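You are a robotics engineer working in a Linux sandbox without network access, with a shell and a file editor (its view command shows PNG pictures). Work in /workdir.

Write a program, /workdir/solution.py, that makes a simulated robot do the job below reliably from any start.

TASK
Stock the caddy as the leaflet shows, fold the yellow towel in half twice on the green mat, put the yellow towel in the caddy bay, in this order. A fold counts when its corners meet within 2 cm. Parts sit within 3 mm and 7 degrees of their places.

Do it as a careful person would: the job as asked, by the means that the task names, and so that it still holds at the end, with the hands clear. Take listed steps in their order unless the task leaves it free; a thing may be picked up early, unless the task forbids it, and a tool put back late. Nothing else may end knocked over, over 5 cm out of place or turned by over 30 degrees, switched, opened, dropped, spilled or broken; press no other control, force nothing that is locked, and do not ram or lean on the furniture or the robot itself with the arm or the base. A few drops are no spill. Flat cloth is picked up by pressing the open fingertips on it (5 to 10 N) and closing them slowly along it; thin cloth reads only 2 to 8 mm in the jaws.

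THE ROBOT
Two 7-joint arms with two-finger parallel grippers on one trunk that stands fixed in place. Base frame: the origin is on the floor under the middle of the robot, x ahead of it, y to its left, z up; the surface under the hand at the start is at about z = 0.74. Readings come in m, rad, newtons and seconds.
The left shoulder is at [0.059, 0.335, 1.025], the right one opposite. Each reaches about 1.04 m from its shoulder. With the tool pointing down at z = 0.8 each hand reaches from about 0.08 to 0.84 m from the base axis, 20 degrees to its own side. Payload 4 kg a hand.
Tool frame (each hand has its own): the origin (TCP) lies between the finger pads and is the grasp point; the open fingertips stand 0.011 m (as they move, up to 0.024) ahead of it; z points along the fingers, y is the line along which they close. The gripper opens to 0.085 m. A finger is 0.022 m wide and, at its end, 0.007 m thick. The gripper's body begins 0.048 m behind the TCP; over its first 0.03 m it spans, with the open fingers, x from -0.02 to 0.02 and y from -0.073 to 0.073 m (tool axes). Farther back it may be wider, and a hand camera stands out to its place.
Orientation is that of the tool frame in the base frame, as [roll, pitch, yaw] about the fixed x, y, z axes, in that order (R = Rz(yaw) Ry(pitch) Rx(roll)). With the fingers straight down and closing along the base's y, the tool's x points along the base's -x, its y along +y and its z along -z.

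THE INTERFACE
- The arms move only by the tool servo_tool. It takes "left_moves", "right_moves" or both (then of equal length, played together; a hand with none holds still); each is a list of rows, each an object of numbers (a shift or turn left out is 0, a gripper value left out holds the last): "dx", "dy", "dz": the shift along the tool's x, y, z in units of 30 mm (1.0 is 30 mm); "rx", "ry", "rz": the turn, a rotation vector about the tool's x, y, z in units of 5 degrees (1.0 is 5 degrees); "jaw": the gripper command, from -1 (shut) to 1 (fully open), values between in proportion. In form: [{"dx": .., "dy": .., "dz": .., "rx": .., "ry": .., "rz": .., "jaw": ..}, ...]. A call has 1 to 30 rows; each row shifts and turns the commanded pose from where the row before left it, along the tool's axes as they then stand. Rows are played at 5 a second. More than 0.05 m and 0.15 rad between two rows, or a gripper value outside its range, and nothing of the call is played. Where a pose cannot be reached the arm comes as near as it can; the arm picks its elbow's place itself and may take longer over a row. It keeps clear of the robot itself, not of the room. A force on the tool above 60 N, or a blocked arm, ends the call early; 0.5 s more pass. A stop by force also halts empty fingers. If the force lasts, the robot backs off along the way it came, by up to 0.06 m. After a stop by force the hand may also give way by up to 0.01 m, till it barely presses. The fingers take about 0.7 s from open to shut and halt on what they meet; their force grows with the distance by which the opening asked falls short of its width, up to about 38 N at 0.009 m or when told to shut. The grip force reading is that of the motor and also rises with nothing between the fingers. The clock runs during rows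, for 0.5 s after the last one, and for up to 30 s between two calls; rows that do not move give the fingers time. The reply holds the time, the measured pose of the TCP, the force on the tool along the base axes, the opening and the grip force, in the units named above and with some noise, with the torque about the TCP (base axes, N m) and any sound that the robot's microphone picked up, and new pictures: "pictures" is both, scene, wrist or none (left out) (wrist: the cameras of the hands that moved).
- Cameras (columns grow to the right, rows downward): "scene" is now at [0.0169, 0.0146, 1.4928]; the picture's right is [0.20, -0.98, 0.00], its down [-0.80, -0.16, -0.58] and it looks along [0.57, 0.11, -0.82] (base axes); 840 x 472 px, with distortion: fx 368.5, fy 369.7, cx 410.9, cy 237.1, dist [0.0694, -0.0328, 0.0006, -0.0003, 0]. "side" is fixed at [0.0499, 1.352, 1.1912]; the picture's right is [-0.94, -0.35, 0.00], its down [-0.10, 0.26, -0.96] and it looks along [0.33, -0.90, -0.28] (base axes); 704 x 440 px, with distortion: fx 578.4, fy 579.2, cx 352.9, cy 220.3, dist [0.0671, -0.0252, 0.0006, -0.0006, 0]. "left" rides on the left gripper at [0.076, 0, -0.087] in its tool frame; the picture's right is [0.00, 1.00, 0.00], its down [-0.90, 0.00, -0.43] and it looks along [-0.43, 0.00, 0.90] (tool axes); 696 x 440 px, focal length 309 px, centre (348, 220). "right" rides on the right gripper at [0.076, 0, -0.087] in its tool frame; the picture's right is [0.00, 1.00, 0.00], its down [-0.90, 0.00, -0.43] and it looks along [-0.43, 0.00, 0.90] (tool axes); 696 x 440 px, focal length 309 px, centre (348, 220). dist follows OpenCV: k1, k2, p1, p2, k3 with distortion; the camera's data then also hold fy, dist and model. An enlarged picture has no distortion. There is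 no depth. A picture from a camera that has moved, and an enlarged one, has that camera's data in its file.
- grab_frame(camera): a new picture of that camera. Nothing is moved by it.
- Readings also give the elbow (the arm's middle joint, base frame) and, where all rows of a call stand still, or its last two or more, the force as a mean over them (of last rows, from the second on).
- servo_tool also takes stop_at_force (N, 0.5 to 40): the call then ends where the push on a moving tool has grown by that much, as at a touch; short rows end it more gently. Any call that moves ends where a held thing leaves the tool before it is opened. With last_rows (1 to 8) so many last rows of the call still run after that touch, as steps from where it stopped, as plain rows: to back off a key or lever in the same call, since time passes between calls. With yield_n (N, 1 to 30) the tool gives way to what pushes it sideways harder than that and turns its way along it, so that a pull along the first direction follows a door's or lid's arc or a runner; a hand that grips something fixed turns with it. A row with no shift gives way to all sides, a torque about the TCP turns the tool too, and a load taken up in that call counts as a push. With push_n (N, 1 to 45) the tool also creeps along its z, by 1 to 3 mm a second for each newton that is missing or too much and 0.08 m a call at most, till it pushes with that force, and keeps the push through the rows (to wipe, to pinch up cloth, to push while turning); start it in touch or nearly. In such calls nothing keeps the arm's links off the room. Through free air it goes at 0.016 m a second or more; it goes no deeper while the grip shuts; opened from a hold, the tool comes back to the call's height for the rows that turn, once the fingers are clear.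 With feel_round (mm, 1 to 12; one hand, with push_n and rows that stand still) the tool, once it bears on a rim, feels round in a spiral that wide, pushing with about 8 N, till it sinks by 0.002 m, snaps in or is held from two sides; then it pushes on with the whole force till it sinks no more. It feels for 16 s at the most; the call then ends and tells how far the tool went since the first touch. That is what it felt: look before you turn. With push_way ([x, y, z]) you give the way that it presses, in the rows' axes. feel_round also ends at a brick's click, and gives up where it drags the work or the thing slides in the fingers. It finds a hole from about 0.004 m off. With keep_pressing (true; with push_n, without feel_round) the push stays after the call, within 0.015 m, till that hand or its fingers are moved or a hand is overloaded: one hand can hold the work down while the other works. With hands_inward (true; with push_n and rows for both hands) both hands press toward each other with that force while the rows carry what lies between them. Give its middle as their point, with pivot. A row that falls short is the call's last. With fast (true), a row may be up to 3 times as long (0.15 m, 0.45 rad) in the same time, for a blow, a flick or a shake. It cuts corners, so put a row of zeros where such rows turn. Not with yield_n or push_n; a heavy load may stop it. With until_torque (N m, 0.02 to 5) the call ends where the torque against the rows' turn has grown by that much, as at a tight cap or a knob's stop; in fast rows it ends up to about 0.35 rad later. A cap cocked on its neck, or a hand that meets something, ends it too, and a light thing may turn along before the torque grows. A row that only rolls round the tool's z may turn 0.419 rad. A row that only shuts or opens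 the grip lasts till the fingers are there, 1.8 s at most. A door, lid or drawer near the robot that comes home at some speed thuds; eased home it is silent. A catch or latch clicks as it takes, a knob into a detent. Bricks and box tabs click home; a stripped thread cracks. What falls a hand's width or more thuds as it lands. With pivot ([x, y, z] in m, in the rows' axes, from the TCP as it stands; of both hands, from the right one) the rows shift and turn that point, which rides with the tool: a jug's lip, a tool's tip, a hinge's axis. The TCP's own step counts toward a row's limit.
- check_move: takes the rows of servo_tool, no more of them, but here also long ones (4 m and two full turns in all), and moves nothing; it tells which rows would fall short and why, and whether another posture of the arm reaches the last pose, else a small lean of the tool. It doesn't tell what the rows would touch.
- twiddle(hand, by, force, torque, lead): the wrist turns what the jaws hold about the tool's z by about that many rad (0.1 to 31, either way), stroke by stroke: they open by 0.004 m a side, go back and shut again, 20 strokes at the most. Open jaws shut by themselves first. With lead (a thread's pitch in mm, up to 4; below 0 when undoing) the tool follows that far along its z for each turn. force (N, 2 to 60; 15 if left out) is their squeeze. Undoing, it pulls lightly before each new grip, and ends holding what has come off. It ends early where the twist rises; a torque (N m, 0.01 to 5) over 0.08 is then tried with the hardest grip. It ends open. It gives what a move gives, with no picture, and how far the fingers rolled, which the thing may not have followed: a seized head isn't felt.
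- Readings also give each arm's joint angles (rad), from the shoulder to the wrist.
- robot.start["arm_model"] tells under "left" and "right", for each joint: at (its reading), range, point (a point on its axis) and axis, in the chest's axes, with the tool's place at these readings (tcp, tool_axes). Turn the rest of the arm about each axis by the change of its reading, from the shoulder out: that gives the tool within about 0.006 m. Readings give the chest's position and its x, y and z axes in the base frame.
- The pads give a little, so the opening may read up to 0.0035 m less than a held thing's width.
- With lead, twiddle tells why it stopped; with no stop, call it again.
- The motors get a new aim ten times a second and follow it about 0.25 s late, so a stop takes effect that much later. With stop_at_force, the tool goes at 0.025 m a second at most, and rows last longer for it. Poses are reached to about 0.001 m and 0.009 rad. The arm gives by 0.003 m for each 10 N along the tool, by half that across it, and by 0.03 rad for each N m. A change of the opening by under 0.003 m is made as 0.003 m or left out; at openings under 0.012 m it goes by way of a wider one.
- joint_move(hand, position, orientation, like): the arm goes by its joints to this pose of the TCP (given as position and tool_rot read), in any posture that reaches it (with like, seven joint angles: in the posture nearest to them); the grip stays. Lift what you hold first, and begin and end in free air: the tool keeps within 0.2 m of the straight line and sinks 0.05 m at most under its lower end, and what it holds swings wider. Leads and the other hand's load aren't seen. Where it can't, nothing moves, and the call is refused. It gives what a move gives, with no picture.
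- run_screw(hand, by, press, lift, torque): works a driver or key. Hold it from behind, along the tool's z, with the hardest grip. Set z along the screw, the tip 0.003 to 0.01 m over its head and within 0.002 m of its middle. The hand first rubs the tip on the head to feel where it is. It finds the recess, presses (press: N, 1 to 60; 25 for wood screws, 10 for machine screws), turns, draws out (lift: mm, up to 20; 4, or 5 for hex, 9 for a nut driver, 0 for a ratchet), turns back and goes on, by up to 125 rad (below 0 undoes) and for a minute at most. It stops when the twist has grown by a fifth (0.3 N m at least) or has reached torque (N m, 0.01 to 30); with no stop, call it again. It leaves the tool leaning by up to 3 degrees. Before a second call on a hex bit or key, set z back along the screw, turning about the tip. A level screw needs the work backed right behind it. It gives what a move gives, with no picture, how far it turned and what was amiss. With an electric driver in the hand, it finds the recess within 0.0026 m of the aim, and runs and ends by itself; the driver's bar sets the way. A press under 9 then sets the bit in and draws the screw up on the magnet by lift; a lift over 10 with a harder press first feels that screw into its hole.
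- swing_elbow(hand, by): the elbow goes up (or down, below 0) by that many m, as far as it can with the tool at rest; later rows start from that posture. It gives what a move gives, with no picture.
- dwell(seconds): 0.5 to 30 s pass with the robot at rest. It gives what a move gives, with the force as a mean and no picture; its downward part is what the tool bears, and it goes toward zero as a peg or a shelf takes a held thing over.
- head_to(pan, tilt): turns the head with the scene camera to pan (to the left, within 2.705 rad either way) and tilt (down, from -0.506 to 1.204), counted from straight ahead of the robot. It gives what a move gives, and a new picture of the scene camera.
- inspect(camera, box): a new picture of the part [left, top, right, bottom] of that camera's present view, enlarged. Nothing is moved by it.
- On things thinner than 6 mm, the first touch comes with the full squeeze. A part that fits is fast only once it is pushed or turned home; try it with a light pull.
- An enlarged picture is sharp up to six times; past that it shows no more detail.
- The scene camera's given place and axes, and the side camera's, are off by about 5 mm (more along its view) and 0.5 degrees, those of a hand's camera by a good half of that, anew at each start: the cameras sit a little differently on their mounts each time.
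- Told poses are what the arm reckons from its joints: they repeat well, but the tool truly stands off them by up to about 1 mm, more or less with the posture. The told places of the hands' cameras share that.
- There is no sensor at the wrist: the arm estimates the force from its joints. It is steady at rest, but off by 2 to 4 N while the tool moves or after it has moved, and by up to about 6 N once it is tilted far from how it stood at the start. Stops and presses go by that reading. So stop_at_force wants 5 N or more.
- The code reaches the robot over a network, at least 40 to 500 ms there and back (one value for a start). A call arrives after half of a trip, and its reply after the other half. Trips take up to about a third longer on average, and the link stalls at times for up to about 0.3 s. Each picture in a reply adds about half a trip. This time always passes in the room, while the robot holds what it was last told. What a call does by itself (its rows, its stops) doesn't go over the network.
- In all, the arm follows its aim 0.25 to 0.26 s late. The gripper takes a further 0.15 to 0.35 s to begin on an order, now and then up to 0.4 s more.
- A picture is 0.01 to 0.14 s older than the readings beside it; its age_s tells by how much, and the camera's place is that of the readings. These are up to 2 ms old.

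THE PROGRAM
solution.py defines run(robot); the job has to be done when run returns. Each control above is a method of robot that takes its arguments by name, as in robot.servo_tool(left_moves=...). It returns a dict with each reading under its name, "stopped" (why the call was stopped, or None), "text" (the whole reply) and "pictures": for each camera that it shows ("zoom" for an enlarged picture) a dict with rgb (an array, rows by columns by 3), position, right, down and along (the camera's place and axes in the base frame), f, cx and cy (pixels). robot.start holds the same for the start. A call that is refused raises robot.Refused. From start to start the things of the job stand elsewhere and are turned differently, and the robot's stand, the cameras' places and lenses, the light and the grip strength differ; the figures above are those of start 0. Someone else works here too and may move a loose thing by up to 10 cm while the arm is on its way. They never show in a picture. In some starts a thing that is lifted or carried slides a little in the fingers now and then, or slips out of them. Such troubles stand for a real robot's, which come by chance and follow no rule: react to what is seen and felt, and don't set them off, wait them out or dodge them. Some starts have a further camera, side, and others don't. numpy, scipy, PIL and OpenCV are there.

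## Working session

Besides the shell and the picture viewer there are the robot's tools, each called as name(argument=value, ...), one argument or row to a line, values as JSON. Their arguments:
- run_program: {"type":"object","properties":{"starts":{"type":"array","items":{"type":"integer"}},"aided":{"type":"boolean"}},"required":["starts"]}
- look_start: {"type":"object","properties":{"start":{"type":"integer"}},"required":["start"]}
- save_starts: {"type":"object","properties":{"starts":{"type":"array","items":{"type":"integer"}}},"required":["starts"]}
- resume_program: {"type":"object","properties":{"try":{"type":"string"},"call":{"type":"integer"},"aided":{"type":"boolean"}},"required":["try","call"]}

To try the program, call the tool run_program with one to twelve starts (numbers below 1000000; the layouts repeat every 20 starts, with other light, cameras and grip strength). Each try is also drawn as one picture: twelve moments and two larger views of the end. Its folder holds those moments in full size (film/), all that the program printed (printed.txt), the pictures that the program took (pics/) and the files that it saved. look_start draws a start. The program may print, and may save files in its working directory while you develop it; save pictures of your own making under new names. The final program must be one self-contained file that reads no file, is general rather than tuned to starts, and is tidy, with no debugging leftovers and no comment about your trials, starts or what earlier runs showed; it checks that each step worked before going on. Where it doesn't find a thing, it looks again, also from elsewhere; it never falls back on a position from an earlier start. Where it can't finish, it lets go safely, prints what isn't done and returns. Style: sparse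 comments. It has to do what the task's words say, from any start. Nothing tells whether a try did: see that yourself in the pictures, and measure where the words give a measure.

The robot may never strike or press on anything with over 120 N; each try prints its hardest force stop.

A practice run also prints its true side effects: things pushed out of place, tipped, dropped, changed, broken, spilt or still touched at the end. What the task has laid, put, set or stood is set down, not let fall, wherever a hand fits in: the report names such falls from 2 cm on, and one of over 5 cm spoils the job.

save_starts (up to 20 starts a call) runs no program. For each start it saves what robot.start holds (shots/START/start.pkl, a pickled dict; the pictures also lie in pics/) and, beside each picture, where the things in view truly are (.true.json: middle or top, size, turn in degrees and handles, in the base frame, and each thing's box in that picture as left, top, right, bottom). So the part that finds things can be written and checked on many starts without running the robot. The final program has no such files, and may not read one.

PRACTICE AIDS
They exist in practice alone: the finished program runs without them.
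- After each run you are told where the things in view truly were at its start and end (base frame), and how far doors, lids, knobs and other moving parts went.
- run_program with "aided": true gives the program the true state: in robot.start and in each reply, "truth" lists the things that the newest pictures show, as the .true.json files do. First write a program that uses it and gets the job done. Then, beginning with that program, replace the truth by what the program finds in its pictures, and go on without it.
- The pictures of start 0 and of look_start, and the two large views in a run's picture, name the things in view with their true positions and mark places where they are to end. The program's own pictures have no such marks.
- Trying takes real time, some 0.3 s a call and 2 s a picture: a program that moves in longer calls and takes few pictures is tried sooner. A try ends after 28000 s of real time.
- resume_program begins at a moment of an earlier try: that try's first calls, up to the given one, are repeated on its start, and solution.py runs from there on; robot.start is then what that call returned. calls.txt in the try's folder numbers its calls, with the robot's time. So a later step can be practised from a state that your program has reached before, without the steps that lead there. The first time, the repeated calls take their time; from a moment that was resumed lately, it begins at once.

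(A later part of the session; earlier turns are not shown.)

```bash
cd /workdir && wc -l src/*.py exp/dbg.py exp/a9.py && cat mk5.sh && cat src/job.py
```

```text
   264 src/base.py
    99 src/caddy.py
   186 src/cloth.py
    46 src/job.py
   158 src/parts.py
    54 src/see.py
   345 src/shop.py
   759 src/towel.py
   226 exp/dbg.py
    45 exp/a9.py
  2182 total
cd /workdir; ./mk.sh src/base.py src/see.py src/caddy.py src/parts.py src/cloth.py src/shop.py src/towel.py src/job.py exp/dbg.py "$@"


class Job(Stocker, Folder):
    def prepare(self):
        for view in self.scene_views():
            self.mat, match = find_mat(view)
            if match > 0.45:
                break
        else:
            raise Unfinished("the mat was not found")
        self.find_caddy()
        guess = self.caddy
        for hand in HANDS:
            self.calibrate(hand)
        # The head's camera is off by as much at the mat as at the caddy.
        error = (self.caddy - guess)[:2]
        self.mat = self.mat + error * (norm(error) < 0.025)
        log("cal", [self.mount[h].round(5).tolist() for h in HANDS], self.caddy.round(4).tolist(), self.mat.round(4).tolist())

    def check_stock(self):
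        missing = set(range(len(LEAFLET))) - set(self.sight_caddy("right"))
        if missing:
            raise Unfinished("no longer seen in the caddy: " + ", ".join(LEAFLET[i].name for i in missing))

    def let_go_of_all(self):
        if self.in_hand:
            self.put_back()
        elif self.caddy is not None:
            self.recover()


def run(robot):
    job = Job(robot)
    steps = [(job.prepare, "finding the things"), (job.stock, "stocking the caddy"), (job.fold, "folding the towel and putting it in the bay"), (job.check_stock, "the last check")]
    try:
        while steps:
            steps[0][0]()
            steps.pop(0)
            log("STEP", job.state["clock"])
        print("Done: the caddy is stocked and the folded towel lies in its bay.")
    except (Unfinished, robot.Refused) as reason:
        print("Not done: %s (%s)." % (", ".join(name for _, name in steps), reason))
        log("UNFINISHED", reason)
        with contextlib.suppress(Unfinished, Lost, robot.Refused):
            job.let_go_of_all()
    report(job)
```

```bash
cd /workdir && cat src/towel.py
```

```text
X, Y = np.eye(2)
SHUT_TIP = 0.024
BITE = 0.042
LEANS = sorted((l for l in np.mgrid[-1.12:1.13:0.07, -1.12:1.13:0.07].reshape(2, -1).T if norm(l) < 1.13), key=norm)
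SIDE_LEANS = np.array([0, 0.05, -0.05, 0.1, -0.1, 0.15, -0.15, 0.2, -0.2, 0.3, -0.3, 0.45, -0.45, 0.6, -0.6, 0.8, -0.8])


class Lost(Exception):
    """The towel left a hand, or the hands could not follow."""


class Grip:
    """A pinch with one fingertip set down at xy and the other w farther along closing.

    Level fingertips on the cloth take the top layer alone. Tilted, the first one ploughs in from outside an edge and takes every layer.
    """

    def __init__(self, xy, closing, w, tilt=0.0):
        self.xy, self.closing, self.w, self.tilt = xy, closing, w, tilt

    def pose(self):
        R = down(self.yaw, self.tilt * self.closing + self.side * heading(self.yaw))
        across = R[:, 1] * np.sign(R[:2, 1] @ self.closing)
        return at(self.xy, MAT + 0.0065 * self.tilt + 0.011 * abs(np.sin(self.side))) + self.w / 2 * across - tip(self.w) * R[:, 2], R

    def heeled(self, w, height, dip=0.004):
        """The pose at opening w with the second fingertip at this height, and the first one lower by up to dip."""
        R = down(self.yaw, dip / (w + 0.007) * self.closing + self.side * heading(self.yaw))
        across = R[:, 1] * np.sign(R[:2, 1] @ self.closing)
        return at(self.xy + self.w * self.closing, MAT + height + 0.011 * abs(np.sin(self.side))) - w / 2 * across - tip(w) * R[:, 2], R

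    def ways(self, hand, posts, swing=0.0, cost=0.0, side_cost=1.0):
        """Copies for each yaw and side lean in which the hand can pinch so and then turn by swing."""
        found = []
        for yaw in bearing(self.closing) + np.array([1, -1]) * np.pi / 2:
            r = roll(hand, self.xy, yaw)
            if abs(r) > 2.7 or abs(r + swing) > 2.7 - 0.3 * min(abs(swing), 1):
                continue
            for side in SIDE_LEANS:
                way = copy.copy(self)
                way.yaw, way.side, way.cost = yaw, side, cost + side_cost * abs(side) + 0.02 * abs(r) + max(0, abs(r) - 2.4)
                p, R = way.pose()
                if in_reach(hand, p, R, 0.02) and in_reach(hand, p + 0.07 * UP, R, 0.02) and gap_to_posts(hand_balls(p, R, self.w), posts) > 0.005:
                    way.balls = np.r_[hand_balls(p, R, self.w), arm_balls(hand, p, R)]
                    found.append(way)
        return found


def best_pair(lefts, rights, gap=0.025):
    """The cheapest grips that keep the two arms apart, and their cost."""
    for f, g in sorted(itertools.product(lefts, rights), key=lambda t: t[0].cost + t[1].cost)[:2000]:
        if gap_between(f.balls, g.balls) > gap:
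            return {"left": f, "right": g}, f.cost + g.cost
    return None, np.inf


def foot(cloth, grip, tip_xy):
    """Where the first fingertip goes for a grip at this tip of the outline."""
    if grip.tilt:
        return cloth.edge_before(tip_xy + 0.014 * grip.inward, grip.closing) - 0.005 * grip.closing
    return cloth.foothold(tip_xy, grip.closing, grip.w) - grip.w / 2 * grip.closing


def tip_grips(cloth, i, closing, slack, on_top, hand, posts, swing=0.0):
    """Ways to pinch point i of the outline, closing up to slack off this direction."""
    found = []
    for off in np.radians(np.arange(-90, 91, 15)):
        grip = Grip(None, heading(bearing(closing) + off), BITE, 0.0 if on_top else 0.06)
        if abs(off) < slack and grip.closing @ cloth.inward(i) > 0.3:
            grip.tip, grip.inward = cloth.rim[i], cloth.inward(i)
            grip.xy = foot(cloth, grip, grip.tip)
            found += grip.ways(hand, posts, swing, 0.5 * abs(off), 0.4 if on_top else 1.0)
    return found


def posture(hand, xy, height, yaw, posts, lean=(0.0, 0.0)):
    """The pose with the shut fingertips here, leaning by as little as reach and the things on the table ask."""
    for extra in LEANS + LEANS[:1]:
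        R = down(yaw, extra + lean)
        p = at(xy, MAT + height + 0.011 * np.sin(norm(extra))) - SHUT_TIP * R[:, 2]
        if in_reach(hand, p, R) and gap_to_posts(hand_balls(p, R, 0.02)[4:], posts) > 0.012:
            break
    return p, R


class Bar:
    """Both hands with the towel between them, as the ends of a level bar that points from the right hand to the left."""

    def __init__(self, job):
        self.job, self.posts, self.tilt = job, job.posts(), 0.0
        self.measure()
        self.yaws = {h: yaw_lean(job.rot(h))[0] - self.angle for h in HANDS}

    def measure(self):
        left, right = (self.job.fingertips(h)[:2] for h in HANDS)
        self.middle, self.length, self.angle = (left + right) / 2, norm(left - right), bearing(left - right)

    def poses(self, xy, height, angle, length, tilt):
        for apart, way in itertools.product(np.arange(0, 0.6, 0.05), (unit(heading(angle) + Y), Y)):
            poses = {h: posture(h, xy + s * length / 2 * heading(angle), height, self.yaws[h] + angle, self.posts, tilt * left_of(heading(angle)) - s * apart * way)
                     for h, s in zip(HANDS, (1, -1))}
            self.clear = all(gap_between(*(np.r_[hand_balls(p + z * UP, R, 0.02), arm_balls(h, p + z * UP, R)] for h, (p, R) in poses.items())) > gap
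                             for z, gap in ((0, 0.02), (0.05, 0.01)))
            if self.clear:
                break
        return poses

    def go(self, *stops, angle=None, length=None, tilt=None, speed=0.12, strict=True, **options):
        """Through these stops, each a middle and a height over the mat; angle, length and the hands' tilt change on the way to the first."""
        self.measure()
        now = np.r_[self.middle, self.job.fingertips("left")[2] - MAT, self.angle, self.length, self.tilt]
        angle, length, self.tilt = self.angle + (0 if angle is None else wrap(angle - self.angle)), length or self.length, tilt or self.tilt
        steps = []
        for xy, height in stops:
            goal = np.r_[xy, height, angle, length, self.tilt]
            n = int(max(norm((goal - now)[:3]) / 0.1, norm((goal - now)[3:]) / 0.3)) + 1
            steps += [self.poses(q[:2], *q[2:]) for q in np.linspace(now, goal, n + 1)[1:]]
            now = goal
        self.job.go({h: [s[h] for s in steps] for h in HANDS}, speed, **options)
        self.measure()
        short = not options and max(norm(self.job.pos(h) - steps[-1][h][0]) for h in HANDS) > 0.01
        if strict and (short or not all(map(self.job.holds_cloth, HANDS))):
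            log("LOST", short, [self.job.width(h) for h in HANDS], [(mm(self.job.pos(h)), mm(self.job.pos(h) - steps[-1][h][0]), self.job.force(h), yaw_lean(steps[-1][h][1]), yaw_lean(self.job.rot(h))) for h in HANDS], self.job.state["text"][:200])
            raise Lost

    def lay(self, end, way, drop, graze, low, angle, speed=0.08, strict=True, tilt=None, sink=0.022):
        """Draws the cloth, which hangs by drop, down along way until the fingertips are at end; first its tail skims along for graze."""
        for graze in np.linspace(graze, min(graze, 0.09), 5):
            start = end - (drop - sink + graze) * way
            self.poses(start, drop + 0.006, angle, self.length, tilt or 0.0)
            if self.clear:
                break
        self.go((start, drop + 0.03), angle=angle, tilt=tilt, speed=speed + 0.02, strict=strict)
        self.go((start, drop + 0.006), (start + graze * way, drop - sink), (end - 0.03 * way, low + 0.022), (end, low), speed=speed, strict=strict)


class Spreader(Bench):
    """Gets the towel to lie flat on the mat."""

    def fingertips(self, hand):
        return self.pos(hand) + SHUT_TIP * self.rot(hand)[:, 2]

    def holds_cloth(self, hand):
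        return self.jaw[hand] < -0.99 and self.width(hand) > 0.0003

    def aside(self, hand):
        p = np.array([min(self.mat[0], 0.45), self.mat[1] + 0.45 * np.sign(SHOULDER[hand][1]), 1.05])
        return p, down(outward(hand, p) + np.pi)

    def make_room(self, hand):
        other = HANDS[hand == "left"]
        if norm(self.pos(other) - self.aside(other)[0]) > 0.02:
            self.go({other: [self.leaning(other, at(self.pos(other), max(self.pos(other)[2], 0.96))), self.aside(other)]}, speed=0.24)

    def survey_towel(self, middle):
        way = heading(outward("left", middle))
        if min(self.pos(h)[2] for h in HANDS) < 0.9:
            self.rise(HANDS)
        self.go({"left": [(at(middle - 0.125 * way, 1.16), down(bearing(-way), 0.42 * way), MAX_OPEN)], "right": [(*self.aside("right"), 0.04)]}, speed=0.24)
        self.view = self.look("left")
        self.green = mat_colour(self.view, self.mat, self.green)
        return self.cloth_in(self.view, Plan(middle, 0.36, 0.0015, MAT + 0.003))

    def look_in_bay(self):
        bay = at(placed(self.caddy, BAY), FLOOR)
        self.park("right")
        self.fly("left", *eye_pose("left", bay, outward("left", bay) + np.pi, 0.3, -0.06), MAX_OPEN)
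        self.view = self.look("left")
        return self.cloth_in(self.view, Plan(bay, 0.2, 0.001, MAT + 0.006))

    def find_towel(self):
        """Looks in the caddy and round the mat."""
        for shift in (None, (0, 0), (0, 0.2), (0.1, 0), (-0.1, 0)):
            cloth = self.look_in_bay() if shift is None else self.survey_towel(self.mat + shift)
            if cloth.area > 0.1 * AREA:
                return cloth
        raise Unfinished("the towel was not found")

    def cloth_in(self, view, plan, within=True):
        return Cloth(yellow(view, plan, self.mat, mat_colour(view, self.mat, self.green), within), plan)

    def close_look(self, hand, xy, half):
        return self.cloth_in(self.look(hand), Plan(xy, half, 0.001, MAT + 0.002))

    def layers(self, hand, view, xy, across=(0, 0)):
        """The outlines of the whole towel and of its top layer near xy, from an enlarged part of this view; across narrows it to a lane."""
        size = np.array(view.rgb.shape[1::-1])
        half = np.clip(0.085 * view.K[0, 0] / norm(view.pos - at(xy, MAT)) / size[0], 1 / 12, 0.49) * size
        middle = np.clip(view.project(at(xy, MAT)), half, size - half)
        box = [int(v) for v in np.r_[middle - half, middle + half]]
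        zoomed = View(self.note(self.robot.inspect(camera=hand, box=box))["pictures"]["zoom"]).corrected(self.mount[hand])
        plan = Plan(xy, 0.065, 0.0005, MAT + 0.004)
        whole = self.cloth_in(zoomed, plan, np.abs((plan.points[..., :2] - xy) @ across) < 0.019)
        top = whole.found and top_layer(zoomed, whole)
        layer_picture(self, zoomed, whole, top)
        if not (top and top.found):
            raise Lost
        return whole, top

    def hover(self, grips, w=None):
        poses = {h: grip.pose() for h, grip in grips.items()}
        high = {h: at(p[:2] + 0.06 * (len(grips) - 1) * np.sign(SHOULDER[h][1]) * Y, 0.95) for h, (p, R) in poses.items()}
        self.go({h: [(high[h], reaching(h, high[h], *yaw_lean(R)), w or grips[h].w), (p + 0.07 * UP, R)] for h, (p, R) in poses.items()}, speed=0.22)
        if max(norm(self.pos(h) - p - 0.07 * UP) for h, (p, R) in poses.items()) > 0.006:
            log("NOT THERE")
            raise Lost

    def land(self, grips):
        poses = {h: grip.pose() for h, grip in grips.items()}
        if self.go({h: [(p + 0.03 * UP, R), (p + 0.007 * UP,)] for h, (p, R) in poses.items()}, speed=0.1)["stopped"]:
            raise Lost

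    def gather(self, grips, to=0.014, force=7):
        """Presses the fingertips down and draws the cloth up into a ridge between them."""
        rows = {}
        for h, grip in grips.items():
            shift = bool(grip.tilt) * (grip.w - to) / 2 * grip.closing
            step = dict(zip(("dx", "dy", "dz"), self.rot(h).T @ at(shift, 0) / 5 / 0.03))
            rows[h] = [{"jaw": self.jaw[h]}] * 4 + [dict(step, jaw=2 * w / MAX_OPEN - 1) for w in np.linspace(grip.w, to, 6)[1:]]
        self.play(rows, push_n=6 if any(grip.tilt for grip in grips.values()) else force)
        log("   down", [round(1000 * (self.fingertips(h)[2] - MAT), 1) for h in grips], [round(self.force(h)[2], 1) for h in grips], [grips[h].side for h in grips])

    def nip(self, grips):
        self.go({h: [(self.pos(h) + z / 1000 * UP, None, 0.0) for z in (1, 1.5, 2, 2.5, 3, 3.5, 4, 6, 12, 20, 28)] for h in grips})
        self.check_hold(grips)

    def check_hold(self, grips):
        log("   pinched", [self.width(h) for h in grips])
        if not all(map(self.holds_cloth, grips)):
            self.go({h: [(self.pos(h) - 0.02 * UP,)] for h in grips}, speed=0.1)
            self.let_go({h: -grip.closing for h, grip in grips.items()}, 0.02, 0.03)
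            raise Lost

    def pinch(self, grips):
        self.land(grips)
        self.gather(grips)
        self.nip(grips)

    def pinch_tips(self, grips, peel=False):
        self.hover(grips)
        for h, grip in grips.items():
            close = self.layers(h, self.look(h), grip.tip + 0.02 * grip.inward)[1] if peel else self.close_look(h, grip.tip, 0.1)
            found = [xy for xy in (close.farthest(-grip.inward, grip.tip, reach) for reach in (0.02, 0.05)) if xy is not None]
            if not found:
                log("NO TIP")
                self.let_go_at.append(grip.tip)
                raise Lost
            grip.xy = foot(close, grip, found[-1 if peel else 0])
        self.pinch(grips)

    def rise(self, hands):
        self.go({h: [self.leaning(h, at(self.pos(h)[:2] + k * np.sign(SHOULDER[h][1]) * Y, max(self.pos(h)[2], z))) for k, z in ((0.015, 0.88), (0.06, 0.96))] for h in hands})

    def let_go(self, ways, w, sweep):
        """Opens toward each hand's way and strokes on along it, so that the pinched ridge lies down flat."""
        start = {h: self.pos(h) for h in ways}
        self.go({h: [(start[h] + at(way * w * k / 4, 0), None, w * k / 2) for k in (1, 2)] + [(None,)] * 2 for h, way in ways.items()})
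        self.go({h: [self.leaning(h, start[h] + at(way * (w / 2 + k * sweep), z)) for k, z in ((1, 0), (1.3, 0.05))] for h, way in ways.items()}, speed=0.06)
        self.let_go_at = [p[:2] for p in start.values()]
        self.rise(ways)

    def shake_out(self, cloth, on_top, way=None):
        """Hangs the towel from one outlying point and draws it down across the mat, which leaves a corner at its tail."""
        tips = sorted(cloth.tips(), key=lambda t: -0.05 * t[1] - norm(cloth.rim[t[0]] - cloth.centre) - self.dice.normal(0, 0.01))
        tips = tips if way is None else [(np.argmax(cloth.rim @ way), 1.0)] + tips
        posts = self.posts()
        for i, _ in tips:
            grips = tip_grips(cloth, i, cloth.inward(i), 1.2, on_top, "left", posts)
            if grips:
                break
        else:
            raise Unfinished("the towel is out of reach")
        grip = min(grips, key=lambda g: g.cost)
        drawing("it%02d" % self.round, self.view, cloth, [grip.tip])
        if grip.tip[1] < self.mat[1] - 0.17:
            self.park("right")
        self.pinch_tips({"left": grip})
        self.trail("left")
< truncated lines 281-501 >
...016, 0.025)
        gaps(self, "fold1", -way, left_of(-way), True)

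    def scatter(self, corner, u, v):
        """How far apart the layers' corners show, at a corner of the outline whose sides face u and v."""
        way = unit(u + v)
        whole, top = self.layers("left", self.view, corner - 0.03 * way)
        tips = [whole.farthest(unit(way + k * (u - v))) for k in (0.35, 0, -0.35)]
        inset = sum(a * bare(whole, top, tips[1], a, np.outer(np.linspace(0.02, 0.05, 7), -b), 70) for a, b in ((u, v), (v, u)))
        points = np.array(tips + [min(top.farthest(way) + 0.002 * way, tips[1] - inset, key=lambda p: p @ way) + 0.002 * way])
        log("   scatter", mm(np.linalg.norm(points[:, None] - points, axis=-1).max()), "top", mm((points[3] - tips[1]) @ np.c_[u, v]), "tips", mm(norm(tips[0] - tips[2])), "tip", mm((tips[1] - corner) @ np.c_[u, v]))
        return max(np.linalg.norm(points[:, None] - points, axis=-1).max(), norm(corner - tips[1]) - 0.005)

    def is_halved(self, cloth):
        a, b, c, d = facing(cloth.quad(), X)
        out, slack = unit(a + b - c - d), self.slack()
        return all(self.scatter(p, out, unit(p - q)) < 0.0135 + slack for p, q in ((a, b), (b, a)))

    def is_quartered(self, cloth, limit):
        """The corners lie far and to the left; where the upper half hides the lower one's, the outline is too deep or too wide."""
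        a, b, c, d = facing(cloth.quad(), Y)
        out, side = unit(a + b - c - d), unit(a + d - b - c)
        if cloth.box()[0] < 0.14 or cloth.box()[1] > 0.2:
            return False
        span = lambda way, lanes: sum(cloth.reach(cloth.centre, s * way, lanes) for s in (1, -1))
        lanes = np.linspace(0.04, 0.06, 5)
        flare = span(side, np.outer(lanes, out)) - span(side, np.outer(lanes, -out))
        excess = span(out, np.outer(lanes, side)) - self.depth - 0.005
        log("   square", mm(cloth.box()), "flare", mm(flare), "excess", mm(excess), "near", mm(span(out, np.outer(lanes, -side)) - self.depth - 0.005))
        return max(self.scatter(a, out, side), flare + 0.003, 2 * abs(excess)) < limit + self.slack()

    def ruck(self, grip, start, end):
        """With the right hand's near fingertip standing on the cloth, the far one moves the top layer from one opening to another."""
        level = self.pos("right") - grip.heeled(start, 0, 0)[0]
        widths = np.linspace(start, end, max(1, int(abs(end - start) / 0.0035)) + 1)[1:]
        self.go({"right": [(grip.heeled(w, 0, 0)[0] + level, None, w) for w in widths] + [(None,)] * 2}, push_n=6, push_way=(self.rot("right").T @ -UP).tolist())

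    def edge_and_strip(self, view, far, out):
        """How far beyond far the open edge lies, and how much of the lower layer shows there."""
        whole, top = self.layers("left", view, far - 0.02 * out, left_of(out))
        lanes = np.outer(np.linspace(-0.01, 0.01, 5), left_of(out))
        return whole.reach(far - 0.04 * out, out, lanes) - 0.04, bare(whole, top, far - 0.04 * out, out, lanes, 50)

    def step_beneath(self, left, right, far, out):
        """Sets the left fingertips on a strip of the lower layer, which the right hand bares if need be; returns its width."""
        self.go({"left": [(left.pose()[0] + 0.03 * UP,)], "right": [(right.pose()[0] + 0.03 * UP,)]}, speed=0.1)
        view, drawn = self.look("left"), 0.0
        first, given = edge, strip = self.edge_and_strip(view, far, out)
        log("   edge", mm([first, strip]))
        while True:
            lack = V["bare"] - (strip + min(given, 0.01) + drawn + edge - first) / 2
            if lack < 0.002 or drawn > right.w - 0.022 or first - edge > 0.009:
                break
            if not drawn:
                self.move("right", right.pose()[0] + 0.007 * UP, speed=0.08)
                self.go({"right": [(None,)] * 5}, push_n=6, push_way=(self.rot("right").T @ -UP).tolist())
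            more = np.clip(lack, 0.004, right.w - 0.018 - drawn)
            self.ruck(right, right.w - drawn, right.w - drawn - more)
            drawn, (edge, strip) = drawn + more, self.edge_and_strip(view, far, out)
            log("   edge", mm([edge, strip, drawn]), mm(self.pos("right") - right.pose()[0]), self.force("right"), self.width("right"))
        zoom(self, "left", "zh%02d_1" % self.round)
        gaps(self, "drawn", out, left_of(out), True)
        if lack < 0.003:
            left.xy = far + (edge + 0.011 - V["bite"]) * out - left.w / 2 * left.closing
            self.land({"left": left})
            if drawn:
                self.go({"left": [(None,)] * 5}, push_n=6)
        if drawn:
            self.ruck(right, right.w - drawn, right.w)
            self.move("right", self.pos("right") + 0.03 * UP, speed=0.1)
        if lack >= 0.003:
            raise Lost
        return V["bare"] - lack

    def second_fold(self, cloth):
        """A pinch takes one layer alone, so the lower one is gathered first, and its ridge is then nipped with the top layer over it."""
        a, b, c, d = facing(cloth.quad(), X)
        out = unit(a + b - c - d)
        along, posts = left_of(out), self.posts()

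        def middle(xy, way):
            ahead, behind = (cloth.reach(xy, s * along, np.outer(np.linspace(0.012, 0.05, 8), -way)) for s in (1, -1))
            xy = xy + (ahead - behind) / 2 * along
            return xy + way * cloth.reach(xy, way, np.outer(np.linspace(-0.008, 0.008, 3), along)), ahead + behind

        def across(xy):
            return Grip(xy - 0.022 * along, along, 0.044)

        def beside(left, grip):
            rights = grip.ways("right", posts)
            pair = best_pair([left], rights, 0.028)[0] or best_pair([left], rights, 0.018)[0]
            if not pair:
                log("NO GRIPS")
                raise Lost
            return pair["right"]

        (far, length), (near, _) = middle((a + b) / 2, out), middle((c + d) / 2, -out)
        # Carrying draws the upper half back, so it is left a little longer.
        far, hold = far - V["over"] * along, np.clip(norm(far - near) - 0.1, 0.054, 0.068) - 0.004 * (self.tries - 1)
        lefts = [g for g in across(far + 0.005 * out).ways("left", posts) if g.side * heading(g.yaw) @ out > 0.04]
        if not lefts:
            raise Lost
        left = min(lefts, key=lambda g: g.cost)
        inner = copy.copy(left)
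        inner.balls = left.balls - np.r_[0.028 * out, 0, 0]
        helper, right = beside(left, Grip(near + hold * out, -out, min(hold - 0.012, 0.05))), beside(inner, across(near + V["inset"] * out))
        log("   strip", V, [(round(g.yaw, 2), g.side) for g in (left, helper, right)])
        self.hover({"left": left, "right": helper})
        strip = self.step_beneath(left, helper, far, out)
        p, R = right.pose()
        self.go({"right": [(at(near - 0.035 * out, p[2] + 0.04),), (p + at(-0.05 * out, 0.05), R, right.w), (p + 0.05 * UP,)]}, speed=0.12)
        self.centre_grip("right", right, V["inset"], out, shift=-V["over"])
        self.land({"right": right})
        grips = {"left": left, "right": right}
        self.gather(grips, force=V["push"])
        zoom(self, "left", "zh%02d_2" % self.round, (0, 0, 696, 440))
        gaps(self, "gathered", out, along, True)
        p, inward = self.pos("left"), at(-min(strip + 0.017, 0.032) * out, 0)
        self.go({"left": [(p + 0.005 * UP,), (p + 0.03 * UP, None, 0.034), (p + inward + 0.03 * UP,)]}, speed=0.08)
        zoom(self, "left", "zh%02d_3" % self.round)
        self.move("left", p + inward + 0.004 * UP, speed=0.06)
        empty = self.shut(grips)
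        zoom(self, "left", "zh%02d_4" % self.round, (0, 0, 696, 440))
        zoom(self, "right", "zh%02d_c" % self.round, (0, 0, 696, 440))
        gaps(self, "both", out, along, True)
        halves(self, far, out)
        if empty or self.width("left") < 0.0026:
            self.unpinch(HANDS)
            raise Lost
        self.depth = length / 2
        bar, drop = Bar(self), self.depth - 0.017
        angle = bar.angle - bearing(out)
        bar.go((bar.middle, drop + 0.03), speed=0.1)
        log("   widths", [self.width(h) for h in HANDS])
        gaps(self, "hanging", out, along, True)
        bar.lay(np.array([bar.middle[0] + 0.01, self.mat[1] - 0.14]), -Y, drop, V["graze"], 0.011, angle, sink=V["sink"])
        gaps(self, "laid", Y, X, True)
        self.let_go({h: -Y for h in HANDS}, 0.02, 0.0)
        gaps(self, "fold2", Y, X, True)

    def pat(self, cloth):
        """Presses down the loose corners of the folded towel."""
        spot = cloth.farthest(X + Y)
        if spot is None:
            return
        spot, posts = spot - 0.014 * (X + Y), self.posts()
        ways = [way for closing in ring(8)[:4] for way in Grip(spot - 0.008 * closing, closing, 0.016).ways("left", posts) if abs(way.side) < 0.35]
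        log("   pat", len(ways))
        if ways:
            p, R = min(ways, key=lambda way: way.cost).pose()
            if self.fly("left", p + 0.05 * UP, R, 0.016):
                self.move("left", p + 0.014 * UP, speed=0.08)
                self.go({"left": [(None,)] * 8}, push_n=8)
                self.move("left", p + 0.06 * UP, speed=0.08)
        gaps(self, "patted", Y, X, True)

    def clamp(self, grips, lift=12, dip=0.004):
        """The inner fingertip holds the layers down while the outer one ploughs in under their edge."""
        self.go({h: [g.heeled(g.w, z, dip) for z in (0.025, 0.009)] for h, g in grips.items()}, speed=0.1)
        self.go({h: [(*g.heeled(g.w, 0.009, dip), g.w)] * 5 for h, g in grips.items()}, push_n=6)
        rest = {h: self.pos(h)[2] - g.heeled(g.w, 0, dip)[0][2] for h, g in grips.items()}
        paths = {h: [(*g.heeled(w, rest[h], dip * min(1, 0.35 + w / 0.06)), w) for w in np.linspace(g.w, 0.014, 8)[1:]] for h, g in grips.items()}
        self.go(paths, push_n=6)
        log("   rest", [(round(1000 * rest[h], 1), round(1000 * (self.pos(h)[2] - g.heeled(0.014, 0, 0.58 * dip)[0][2]), 1), round(self.force(h)[2], 1)) for h, g in grips.items()])
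        steps = ((0, 0.5), (2, 1), (4, 1.5), (4, 1.5), (4, 2), (4, 2), (4, lift / 2), (4, lift))
        self.go({h: [(self.pos(h) + at(k * g.closing, z) / 1000, None, 0.0) for k, z in steps] for h, g in grips.items()})
        self.check_hold(grips)

    def take_square(self, cloth):
        """Grips the folded towel near both ends of its closed edge, which faces the caddy."""
        quad, lanes = cloth.quad(), np.linspace(-0.01, 0.01, 3)
        k = np.argmin((quad + np.roll(quad, -1, 0))[:, 1])
        along = unit(quad[(k + 1) % 4] - quad[k])
        inward = left_of(along)
        front = cloth.centre - (cloth.reach(cloth.centre, -inward, np.outer(lanes, along)) - 0.025) * inward

        def toe(cloth, hand):
            side = along if hand == "left" else -along
            xy = front + side * (cloth.reach(front, side, np.outer(lanes, inward)) - 0.02)
            return xy - inward * (cloth.reach(xy, -inward, np.outer(0.7 * lanes, along)) + 0.007)

        ways = [[g for g in Grip(toe(cloth, h), inward, 0.034, 0.22).ways(h, self.posts()) if abs(roll(h, placed(self.caddy, BAY - 0.06), g.yaw)) < 2.65] for h in HANDS]
        grips = best_pair(*ways, 0.03)[0] or best_pair(*ways, 0.015)[0]
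        if not grips:
            raise Lost
        log("   take", [(round(g.yaw, 2), g.side) for g in grips.values()])
        self.hover(grips)
        for h, grip in grips.items():
            close = self.cloth_in(self.look(h), Plan(cloth.centre, 0.14, 0.001, MAT + 0.006))
            if not close.found or norm(toe(close, h) - grip.xy) > 0.02:
                raise Lost
            log("   toe moved", mm([(toe(close, h) - grip.xy) @ inward, (toe(close, h) - grip.xy) @ along]))
            grip.xy = toe(close, h)
        self.clamp(grips, 4, 0.0055)

    def carry(self, cloth):
        """Draws the folded towel over the caddy's wall into the bay; its tail never hangs free, which would shift the layers."""
        self.pat(cloth)
        self.sight_caddy("left")
        self.take_square(self.survey_towel(self.mat))
        gaps(self, "clamped", Y, X, True)
        zoom(self, "left", "zc%02d" % self.round)
        bar = Bar(self)
        stops = [(placed(self.caddy, BAY + (-0.002, y)), height) for y, height in ((0.19, 0.045), (0.14, 0.072), (0.09, 0.075), (0.0, 0.055), (-0.055, 0.016))]
        bar.go(*stops[:3], angle=self.caddy[2], speed=0.07)
        gaps(self, "over", Y, X, True)
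        bar.go(*stops[3:], speed=0.07)
        gaps(self, "down", Y, X, True)
        self.let_go({h: -left_of(heading(self.caddy[2])) for h in HANDS}, 0.02, 0.0)
        gaps(self, "released", Y, X, True)
        self.pat(self.look_in_bay())

    def lies_in_bay(self, cloth):
        drawing("it%02db" % self.round, self.view, cloth)
        gaps(self, "in bay", Y, X)
        return (np.abs(local(self.caddy, cloth.rim) - BAY) < BAY_HALF + 0.004).all() and self.is_quartered(cloth, 0.019)

    def slack(self):
        return min(0.001 * max(self.unfoldings - 2, 0), 0.005)

    def is_flat(self, cloth):
        short, stray = cloth.flaws()
        ease = min(0.0005 * max(self.flips - 4, 0), 0.003)
        return cloth.area > (0.985 - 3 * ease) * AREA and short.max() < 0.0095 + ease and stray < 0.013 + ease

    def next_step(self, cloth):
        """Takes the towel on the mat one step further from what it looks like now."""
        width, length = cloth.box()
        if self.folds == 1 and not (0.145 < width < 0.19 and 0.285 < length < 0.36):
            self.folds = 0
        self.tries += 1
        if self.tries < 4 and (self.is_flat, self.is_halved, lambda c: self.is_quartered(c, 0.017))[self.folds](cloth):
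            (self.first_fold, self.second_fold, self.carry)[self.folds](cloth)
            self.folds, self.flips, self.tries = min(self.folds + 1, 2), 0, self.tries * (self.folds == 2)
            return
        folds, self.folds, self.tries = self.folds, 0, 0
        self.unfoldings += folds > 0
        if folds or cloth.area < 0.92 * AREA or not self.smooth(cloth):
            self.flatten(cloth, folds)

    def fold(self):
        self.dice, self.let_go_at, self.laid, self.ironed, self.green = np.random.default_rng(0), [], X, [], None
        self.folds = self.flips = self.tries = self.unfoldings = 0
        for self.round in range(ROUNDS):
            try:
                cloth = self.survey_towel(self.mat)
                if cloth.area > 0.1 * AREA and (np.abs(cloth.centre - self.mat) < MAT_HALF + 0.02).all():
                    if progress(self, cloth):
                        return
                    self.next_step(cloth)
                    continue
                cloth = self.find_towel()
                if self.folds == 2 and self.lies_in_bay(cloth):
                    return
                self.unfoldings, self.folds, self.tries = self.unfoldings + (self.folds > 0), 0, 0
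                self.fetch(cloth)
            except Lost:
                self.recover()
        raise Unfinished("the towel would not fold")
```

```bash
cd /workdir && sed -n 281,501p src/towel.py
```

```text
    def trail(self, hand):
        """Lifts what this hand holds and draws it down across the mat."""
        way, end = (unit((0.6, 0.8)), self.mat + (0.1, 0.186)) if hand == "left" else (-X, self.mat - (0.19, 0.06))
        posts, now = self.posts(), self.fingertips(hand)
        lift = [posture(hand, now, max(height, now[2] - MAT), yaw_lean(self.rot(hand))[0], posts) for height in (0.15, 0.4)]
        yaw = bearing(way) + np.pi / 2 if hand == "left" else -np.pi / 2
        path = [posture(hand, end - back * way, height, yaw, posts) for back, height in ((0.42, 0.46), (0.42, 0.42), (0.06, 0.07), (0, 0.01))]
        self.go({hand: lift + path[:1]})
        self.go({hand: path[1:]}, speed=0.12)
        self.let_go({hand: way}, 0.03, 0.02)

    def fetch(self, cloth):
        """Brings the towel back to the mat by a pinch in its midst."""
        spots, posts = cloth.plan.points[cloth.depth > 0.4 * cloth.depth.max()][::60, :2], self.posts()
        for xy in sorted(spots, key=lambda xy: norm(xy - cloth.centre) + self.dice.normal(0, 0.01)):
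            ways = [way for closing in (X, Y) for way in Grip(xy - BITE / 2 * closing, closing, BITE).ways("left", posts)]
            if ways:
                grips = {"left": min(ways, key=lambda way: way.cost)}
                self.park("right")
                self.hover(grips)
                self.pinch(grips)
                return self.trail("left")
        raise Unfinished("the towel is out of reach")

    def pair_grips(self, cloth, i, j, on_top):
        """The best grips at these two points of the outline and the way to lay the towel out from them, with their cost."""
        best = (np.inf, None, None)
        for ends, way in (((i, j), X), ((j, i), -X)):
            swing = wrap(np.pi / 2 - bearing(cloth.rim[ends[0]] - cloth.rim[ends[1]]))
            if abs(swing) < 2.0:
                closing = left_of(cloth.rim[j] - cloth.rim[i])
                grips, cost = best_pair(*(tip_grips(cloth, k, closing, 1.6, on_top(k), h, self.posts(), swing) for h, k in zip(HANDS, ends)))
                best = min(best, (0.04 * cost + 0.005 * abs(swing) + 0.025 * (way[0] < 0), grips, way), key=lambda b: b[0])
        return best

    def choose_pair(self, cloth):
        """Grips at two points that likely lie on one edge of the towel, the way to lay it, and whether these are its corners."""
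        like = dict(cloth.tips())
        pairs = [(i, j) for i in like for j in like if i != j]
        for i in [i for i in like if like[i] > 0.2]:
            after, before = cloth.legs(i)
            pairs += [(i, after), (before, i)]
        options = []
        for i, j in pairs:
            d, stray, q = norm(cloth.rim[i] - cloth.rim[j]), cloth.stray(i, j), [like.get(k, 0.0) for k in (i, j)]
            stale = sum(norm(cloth.rim[k] - xy) < 0.07 for k in (i, j) for xy in self.let_go_at)
            if d > 0.11 and (j - i) % len(cloth.rim) < len(cloth.rim) / 2:
                score = 0.12 * sum(np.sqrt(q)) + 0.5 * min(d, 0.62 - d) - (2 - 1.5 * np.sqrt(min(q))) * stray - 0.06 * stale
                score -= 3 * max(0, 0.285 - d) * (cloth.area > 0.62 * AREA)
                options.append((score + self.dice.normal(0, 0.002 * min(self.flips, 12)), i, j, cloth.area > 0.7 * AREA and 0.275 < d < 0.335 and stray < 0.015))

        def layered(k):
            return cloth.area < 0.6 * AREA and like.get(k, 0) > 0.2 and min(norm(cloth.rim[e] - cloth.rim[k]) for e in cloth.legs(k)) > 0.12

        best = (0.09, None, None, False)
        for score, i, j, clean in sorted(options)[::-1]:
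            if score > best[0]:
                cost, grips, way = self.pair_grips(cloth, i, j, layered)
                best = max(best, (score - cost, grips, way, clean), key=lambda b: b[0])
        log("   best %.3f" % best[0], best[2:])
        return best[1:]

    def lay_out(self, bar, way=X, length=None, drop=0.305):
        """Lays whatever hangs from the hands down along way."""
        x = self.mat[0]
        start, end = (max(x - 0.25, 0.28), min(x + 0.14, 0.77)) if way[0] > 0 else (min(x + 0.21, 0.83), x - 0.135)
        self.laid, self.ironed = way, []
        bar.go((bar.middle, 0.36), length=length, strict=False)
        bar.lay(np.array([end, self.mat[1] - 0.01]), way, drop, abs(end - start) - drop + 0.02, 0.006, np.pi / 2, 0.11, False)
        self.let_go({h: way for h in HANDS}, 0.016, 0.03)

    def spread(self, cloth, grips, way, taut, peel):
        self.pinch_tips(grips, peel)
        bar = Bar(self)
        extent = np.abs((cloth.rim - grips["left"].tip) @ left_of(unit(grips["left"].tip - grips["right"].tip))).max()
        bar.go((bar.middle, 0.16), (bar.middle, 0.36), length=bar.length - 0.004, speed=0.15)
        if not taut:
            bar.go((np.array([max(self.mat[0] - 0.19, 0.3), self.mat[1]]), 0.37), angle=np.pi / 2, speed=0.15)
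            bar.go((bar.middle, 0.37), length=0.44, stop_at_force=5)
            log("   taut", mm(bar.length))
        if cloth.area < 0.85 * AREA:
            extent = SIDES[int(not 0.298 < bar.length < 0.325)]
        self.lay_out(bar, way, bar.length - 0.006 * (not taut), np.clip(extent - 0.02, 0.278, 0.305))

    def iron(self, hand, grip):
        """One fingertip holds the cloth while the other strokes outward over the rim, which turns over whatever is folded in there."""
        pose = lambda w, height: grip.heeled(w, height, -0.0006)
        self.make_room(hand)
        if not self.fly(hand, *pose(0.012, 0.05), 0.012):
            raise Lost
        self.move(hand, *pose(0.012, 0.004), speed=0.08)
        self.go({hand: [(*pose(w, 0.004), w) for w in np.r_[[0.012] * 3, np.linspace(0.012, grip.w, 9)]] + [(None,)] * 2}, push_n=6)
        log("   ironed", hand, round(1000 * (self.pos(hand)[2] - tip(grip.w) - MAT), 1), round(self.force(hand)[2], 1), grip.side)
        above = self.pos(hand) + 0.05 * UP
        if self.move(hand, above, speed=0.1)["stopped"]:
            self.move(hand, above, speed=0.1)

    def smooth(self, cloth):
        """Irons out the corners where the outline stays short of them; False if there is nothing left to try."""
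        posts, done = self.posts(), []
        for lack, xy, out in cloth.lacks(self.laid):
            xy = cloth.lane(xy, out) if (0.009 if (xy - cloth.centre) @ self.laid > 0 else 0.016) < lack < 0.045 else None
            tried = [before for p, before in self.ironed if xy is not None and norm(p - xy) < 0.06]
            if xy is None or tried and lack > tried[-1] - 0.004 or len(tried) > 1:
                continue
            ways = [(way.cost + 0.1 * (h == "right"), h, way) for h in HANDS for way in Grip(xy + 0.026 * out, -out, 0.082).ways(h, posts) if abs(way.side) < 0.5]
            log("   lane", mm(lack), mm(xy - cloth.centre), out.round(1), len(ways), len(tried))
            if ways and (xy + 0.026 * out)[0] > self.mat[0] - MAT_HALF[0]:
                _, hand, way = min(ways, key=lambda w: w[0])
                self.iron(hand, way)
                done.append((xy, lack))
        self.ironed += done
        return bool(done)

    def flatten(self, cloth, folded):
        """One step toward a flat towel; a folded one is opened by the top layer at its open edge, which lies far."""
        self.flips += 1
        if folded == 2:
            return self.shake_out(cloth, True, X + Y)
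        if folded:
            ends = (np.linalg.norm(cloth.rim - corner, axis=1).argmin() for corner in facing(cloth.quad(), X)[:2])
            (_, grips, way), taut = self.pair_grips(cloth, *ends, lambda k: True), False
        else:
            grips, way, taut = self.choose_pair(cloth) if self.let_go_at else (None, None, False)
        if grips:
            drawing("it%02d" % self.round, self.view, cloth, [g.tip for g in grips.values()])
            self.spread(cloth, grips, way, taut, folded)
        else:
            self.shake_out(cloth, folded or self.round and self.dice.random() < 0.4)

    def unpinch(self, hands):
        """Opens with the fingertips pressed on, which strokes the ridge flat."""
        self.play({h: [{"jaw": 2 * w / MAX_OPEN - 1} for w in (0.012, 0.012, 0.012, 0.012, 0.02, 0.028, 0.036, 0.044, 0.044, 0.044)] for h in hands}, push_n=4)
        self.go({h: [(self.pos(h) + 0.03 * UP,)] for h in hands}, speed=0.1)

    def recover(self):
        """Puts down whatever the hands still hold and lifts them clear."""
        held = [h for h in HANDS if self.holds_cloth(h)]
        if held and max(self.fingertips(h)[2] for h in held) < MAT + 0.02:
            self.unpinch(held)
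        elif len(held) == 2:
            self.lay_out(Bar(self))
        elif held:
            self.make_room(held[0])
            self.trail(held[0])
        self.rise([h for h in HANDS if self.pos(h)[2] < 0.95] or HANDS)


def facing(quad, way):
    """The corners anticlockwise, beginning with the two on the side that faces this way."""
    return max((np.roll(quad, k, 0) for k in range(4)), key=lambda q: unit(q[0] + q[1] - q[2] - q[3]) @ way)


def bare(whole, top, xy, way, lanes, percentile):
    """By how much the top layer stays short of the outline this way."""
    return max(0.0, np.percentile([whole.reach(xy, way, [lane]) - top.reach(xy, way, [lane]) for lane in lanes], percentile))


class Folder(Spreader):
    """Folds the flat towel by lifting it along the fold line and laying the hanging halves down on each other."""

    def line_grips(self, quad):
        """Top grips at both ends of the line that halves the quad from side to side, closing across that line."""
        a, b, c, d = facing(quad, Y)
        ends = (a + b) / 2, (c + d) / 2
        swing, closing = wrap(np.pi / 2 - bearing(ends[0] - ends[1])), -left_of(unit(ends[0] - ends[1]))
        ways = [Grip(xy + 0.021 * unit(quad.mean(0) - xy) - 0.022 * closing, closing, 0.044).ways(h, self.posts(), swing) for h, xy in zip(HANDS, ends)]
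        grips, _ = best_pair(*ways)
        if not grips:
            raise Lost
        return grips

    def centre_grip(self, hand, grip, inset, inward, length=0.0, shift=0.0):
        """Moves a hovering grip to the middle of its edge; what the edge lacks of length is rucked up at its far end."""
        xy = grip.xy + grip.w / 2 * grip.closing
        cloth = self.close_look(hand, xy, 0.2)
        if not cloth.found:
            raise Lost
        edge = xy - inward * cloth.reach(xy, -inward, np.outer(np.linspace(-0.025, 0.025, 6), grip.closing))
        ahead, behind = (cloth.reach(edge, s * grip.closing, np.outer(np.linspace(0.012, 0.05, 8), inward)) for s in (1, -1))
        middle = edge + inset * inward + (ahead - behind + max(length - ahead - behind, 0) * grip.closing[0]) / 2 * grip.closing
        log("   centre", hand, "moved", mm([(middle - xy) @ grip.closing, (middle - xy) @ inward]), "edge", mm(ahead + behind))
        if abs((middle - xy) @ grip.closing) > 0.025 or norm(middle - xy) > 0.045:
            raise Lost
        grip.xy = middle + (shift - grip.w / 2) * grip.closing

    def shut(self, grips):
        """Shuts on the ridges without lifting; returns the grips that stay empty."""
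        self.go({h: [(self.pos(h) + z / 1000 * UP, None, 0.0) for z in (1, 1.5, 2, 2.5, 3, 3.5, 4, 4)] for h in grips})
        log("   pinched line", [self.width(h) for h in grips])
        return {h: grip for h, grip in grips.items() if not self.holds_cloth(h)}

    def pinch_line(self, grips):
        """A hand that stays empty tries again while the other holds on."""
        empty = grips
        for _ in range(3):
            self.land(empty)
            self.gather(empty)
            empty = self.shut(empty)
            if not empty:
                return
            self.unpinch(empty)
        raise Lost

    def first_fold(self, cloth):
        grips = self.line_grips(cloth.quad())
        layer_order(self, cloth)
        self.hover(grips)
        length = max(SIDES, key=lambda side: abs(side - norm(grips["left"].xy - grips["right"].xy) - 0.042))
        for h, s in zip(HANDS, (-1, 1)):
            self.centre_grip(h, grips[h], 0.021, s * left_of(grips[h].closing), length, -V["bias"])
        aims(self, grips)
        self.pinch_line(grips)
        bar, drop = Bar(self), length / 2 - 0.017
        end = np.array([max(self.mat[0] - 0.125, 0.42), self.mat[1] - 0.036])
        # Turned so, the next fold line runs between the two arms.
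        way = -heading(0.75 * bearing(end - 0.06 * X))
        bar.go((bar.middle, drop + 0.03), speed=0.1)
        bar.lay(end, way, drop, 0.15, 0.008, bearing(-left_of(way)), sink=0.035)
        self.let_go({h: way for h in HANDS}, 0.016, 0.025)
```

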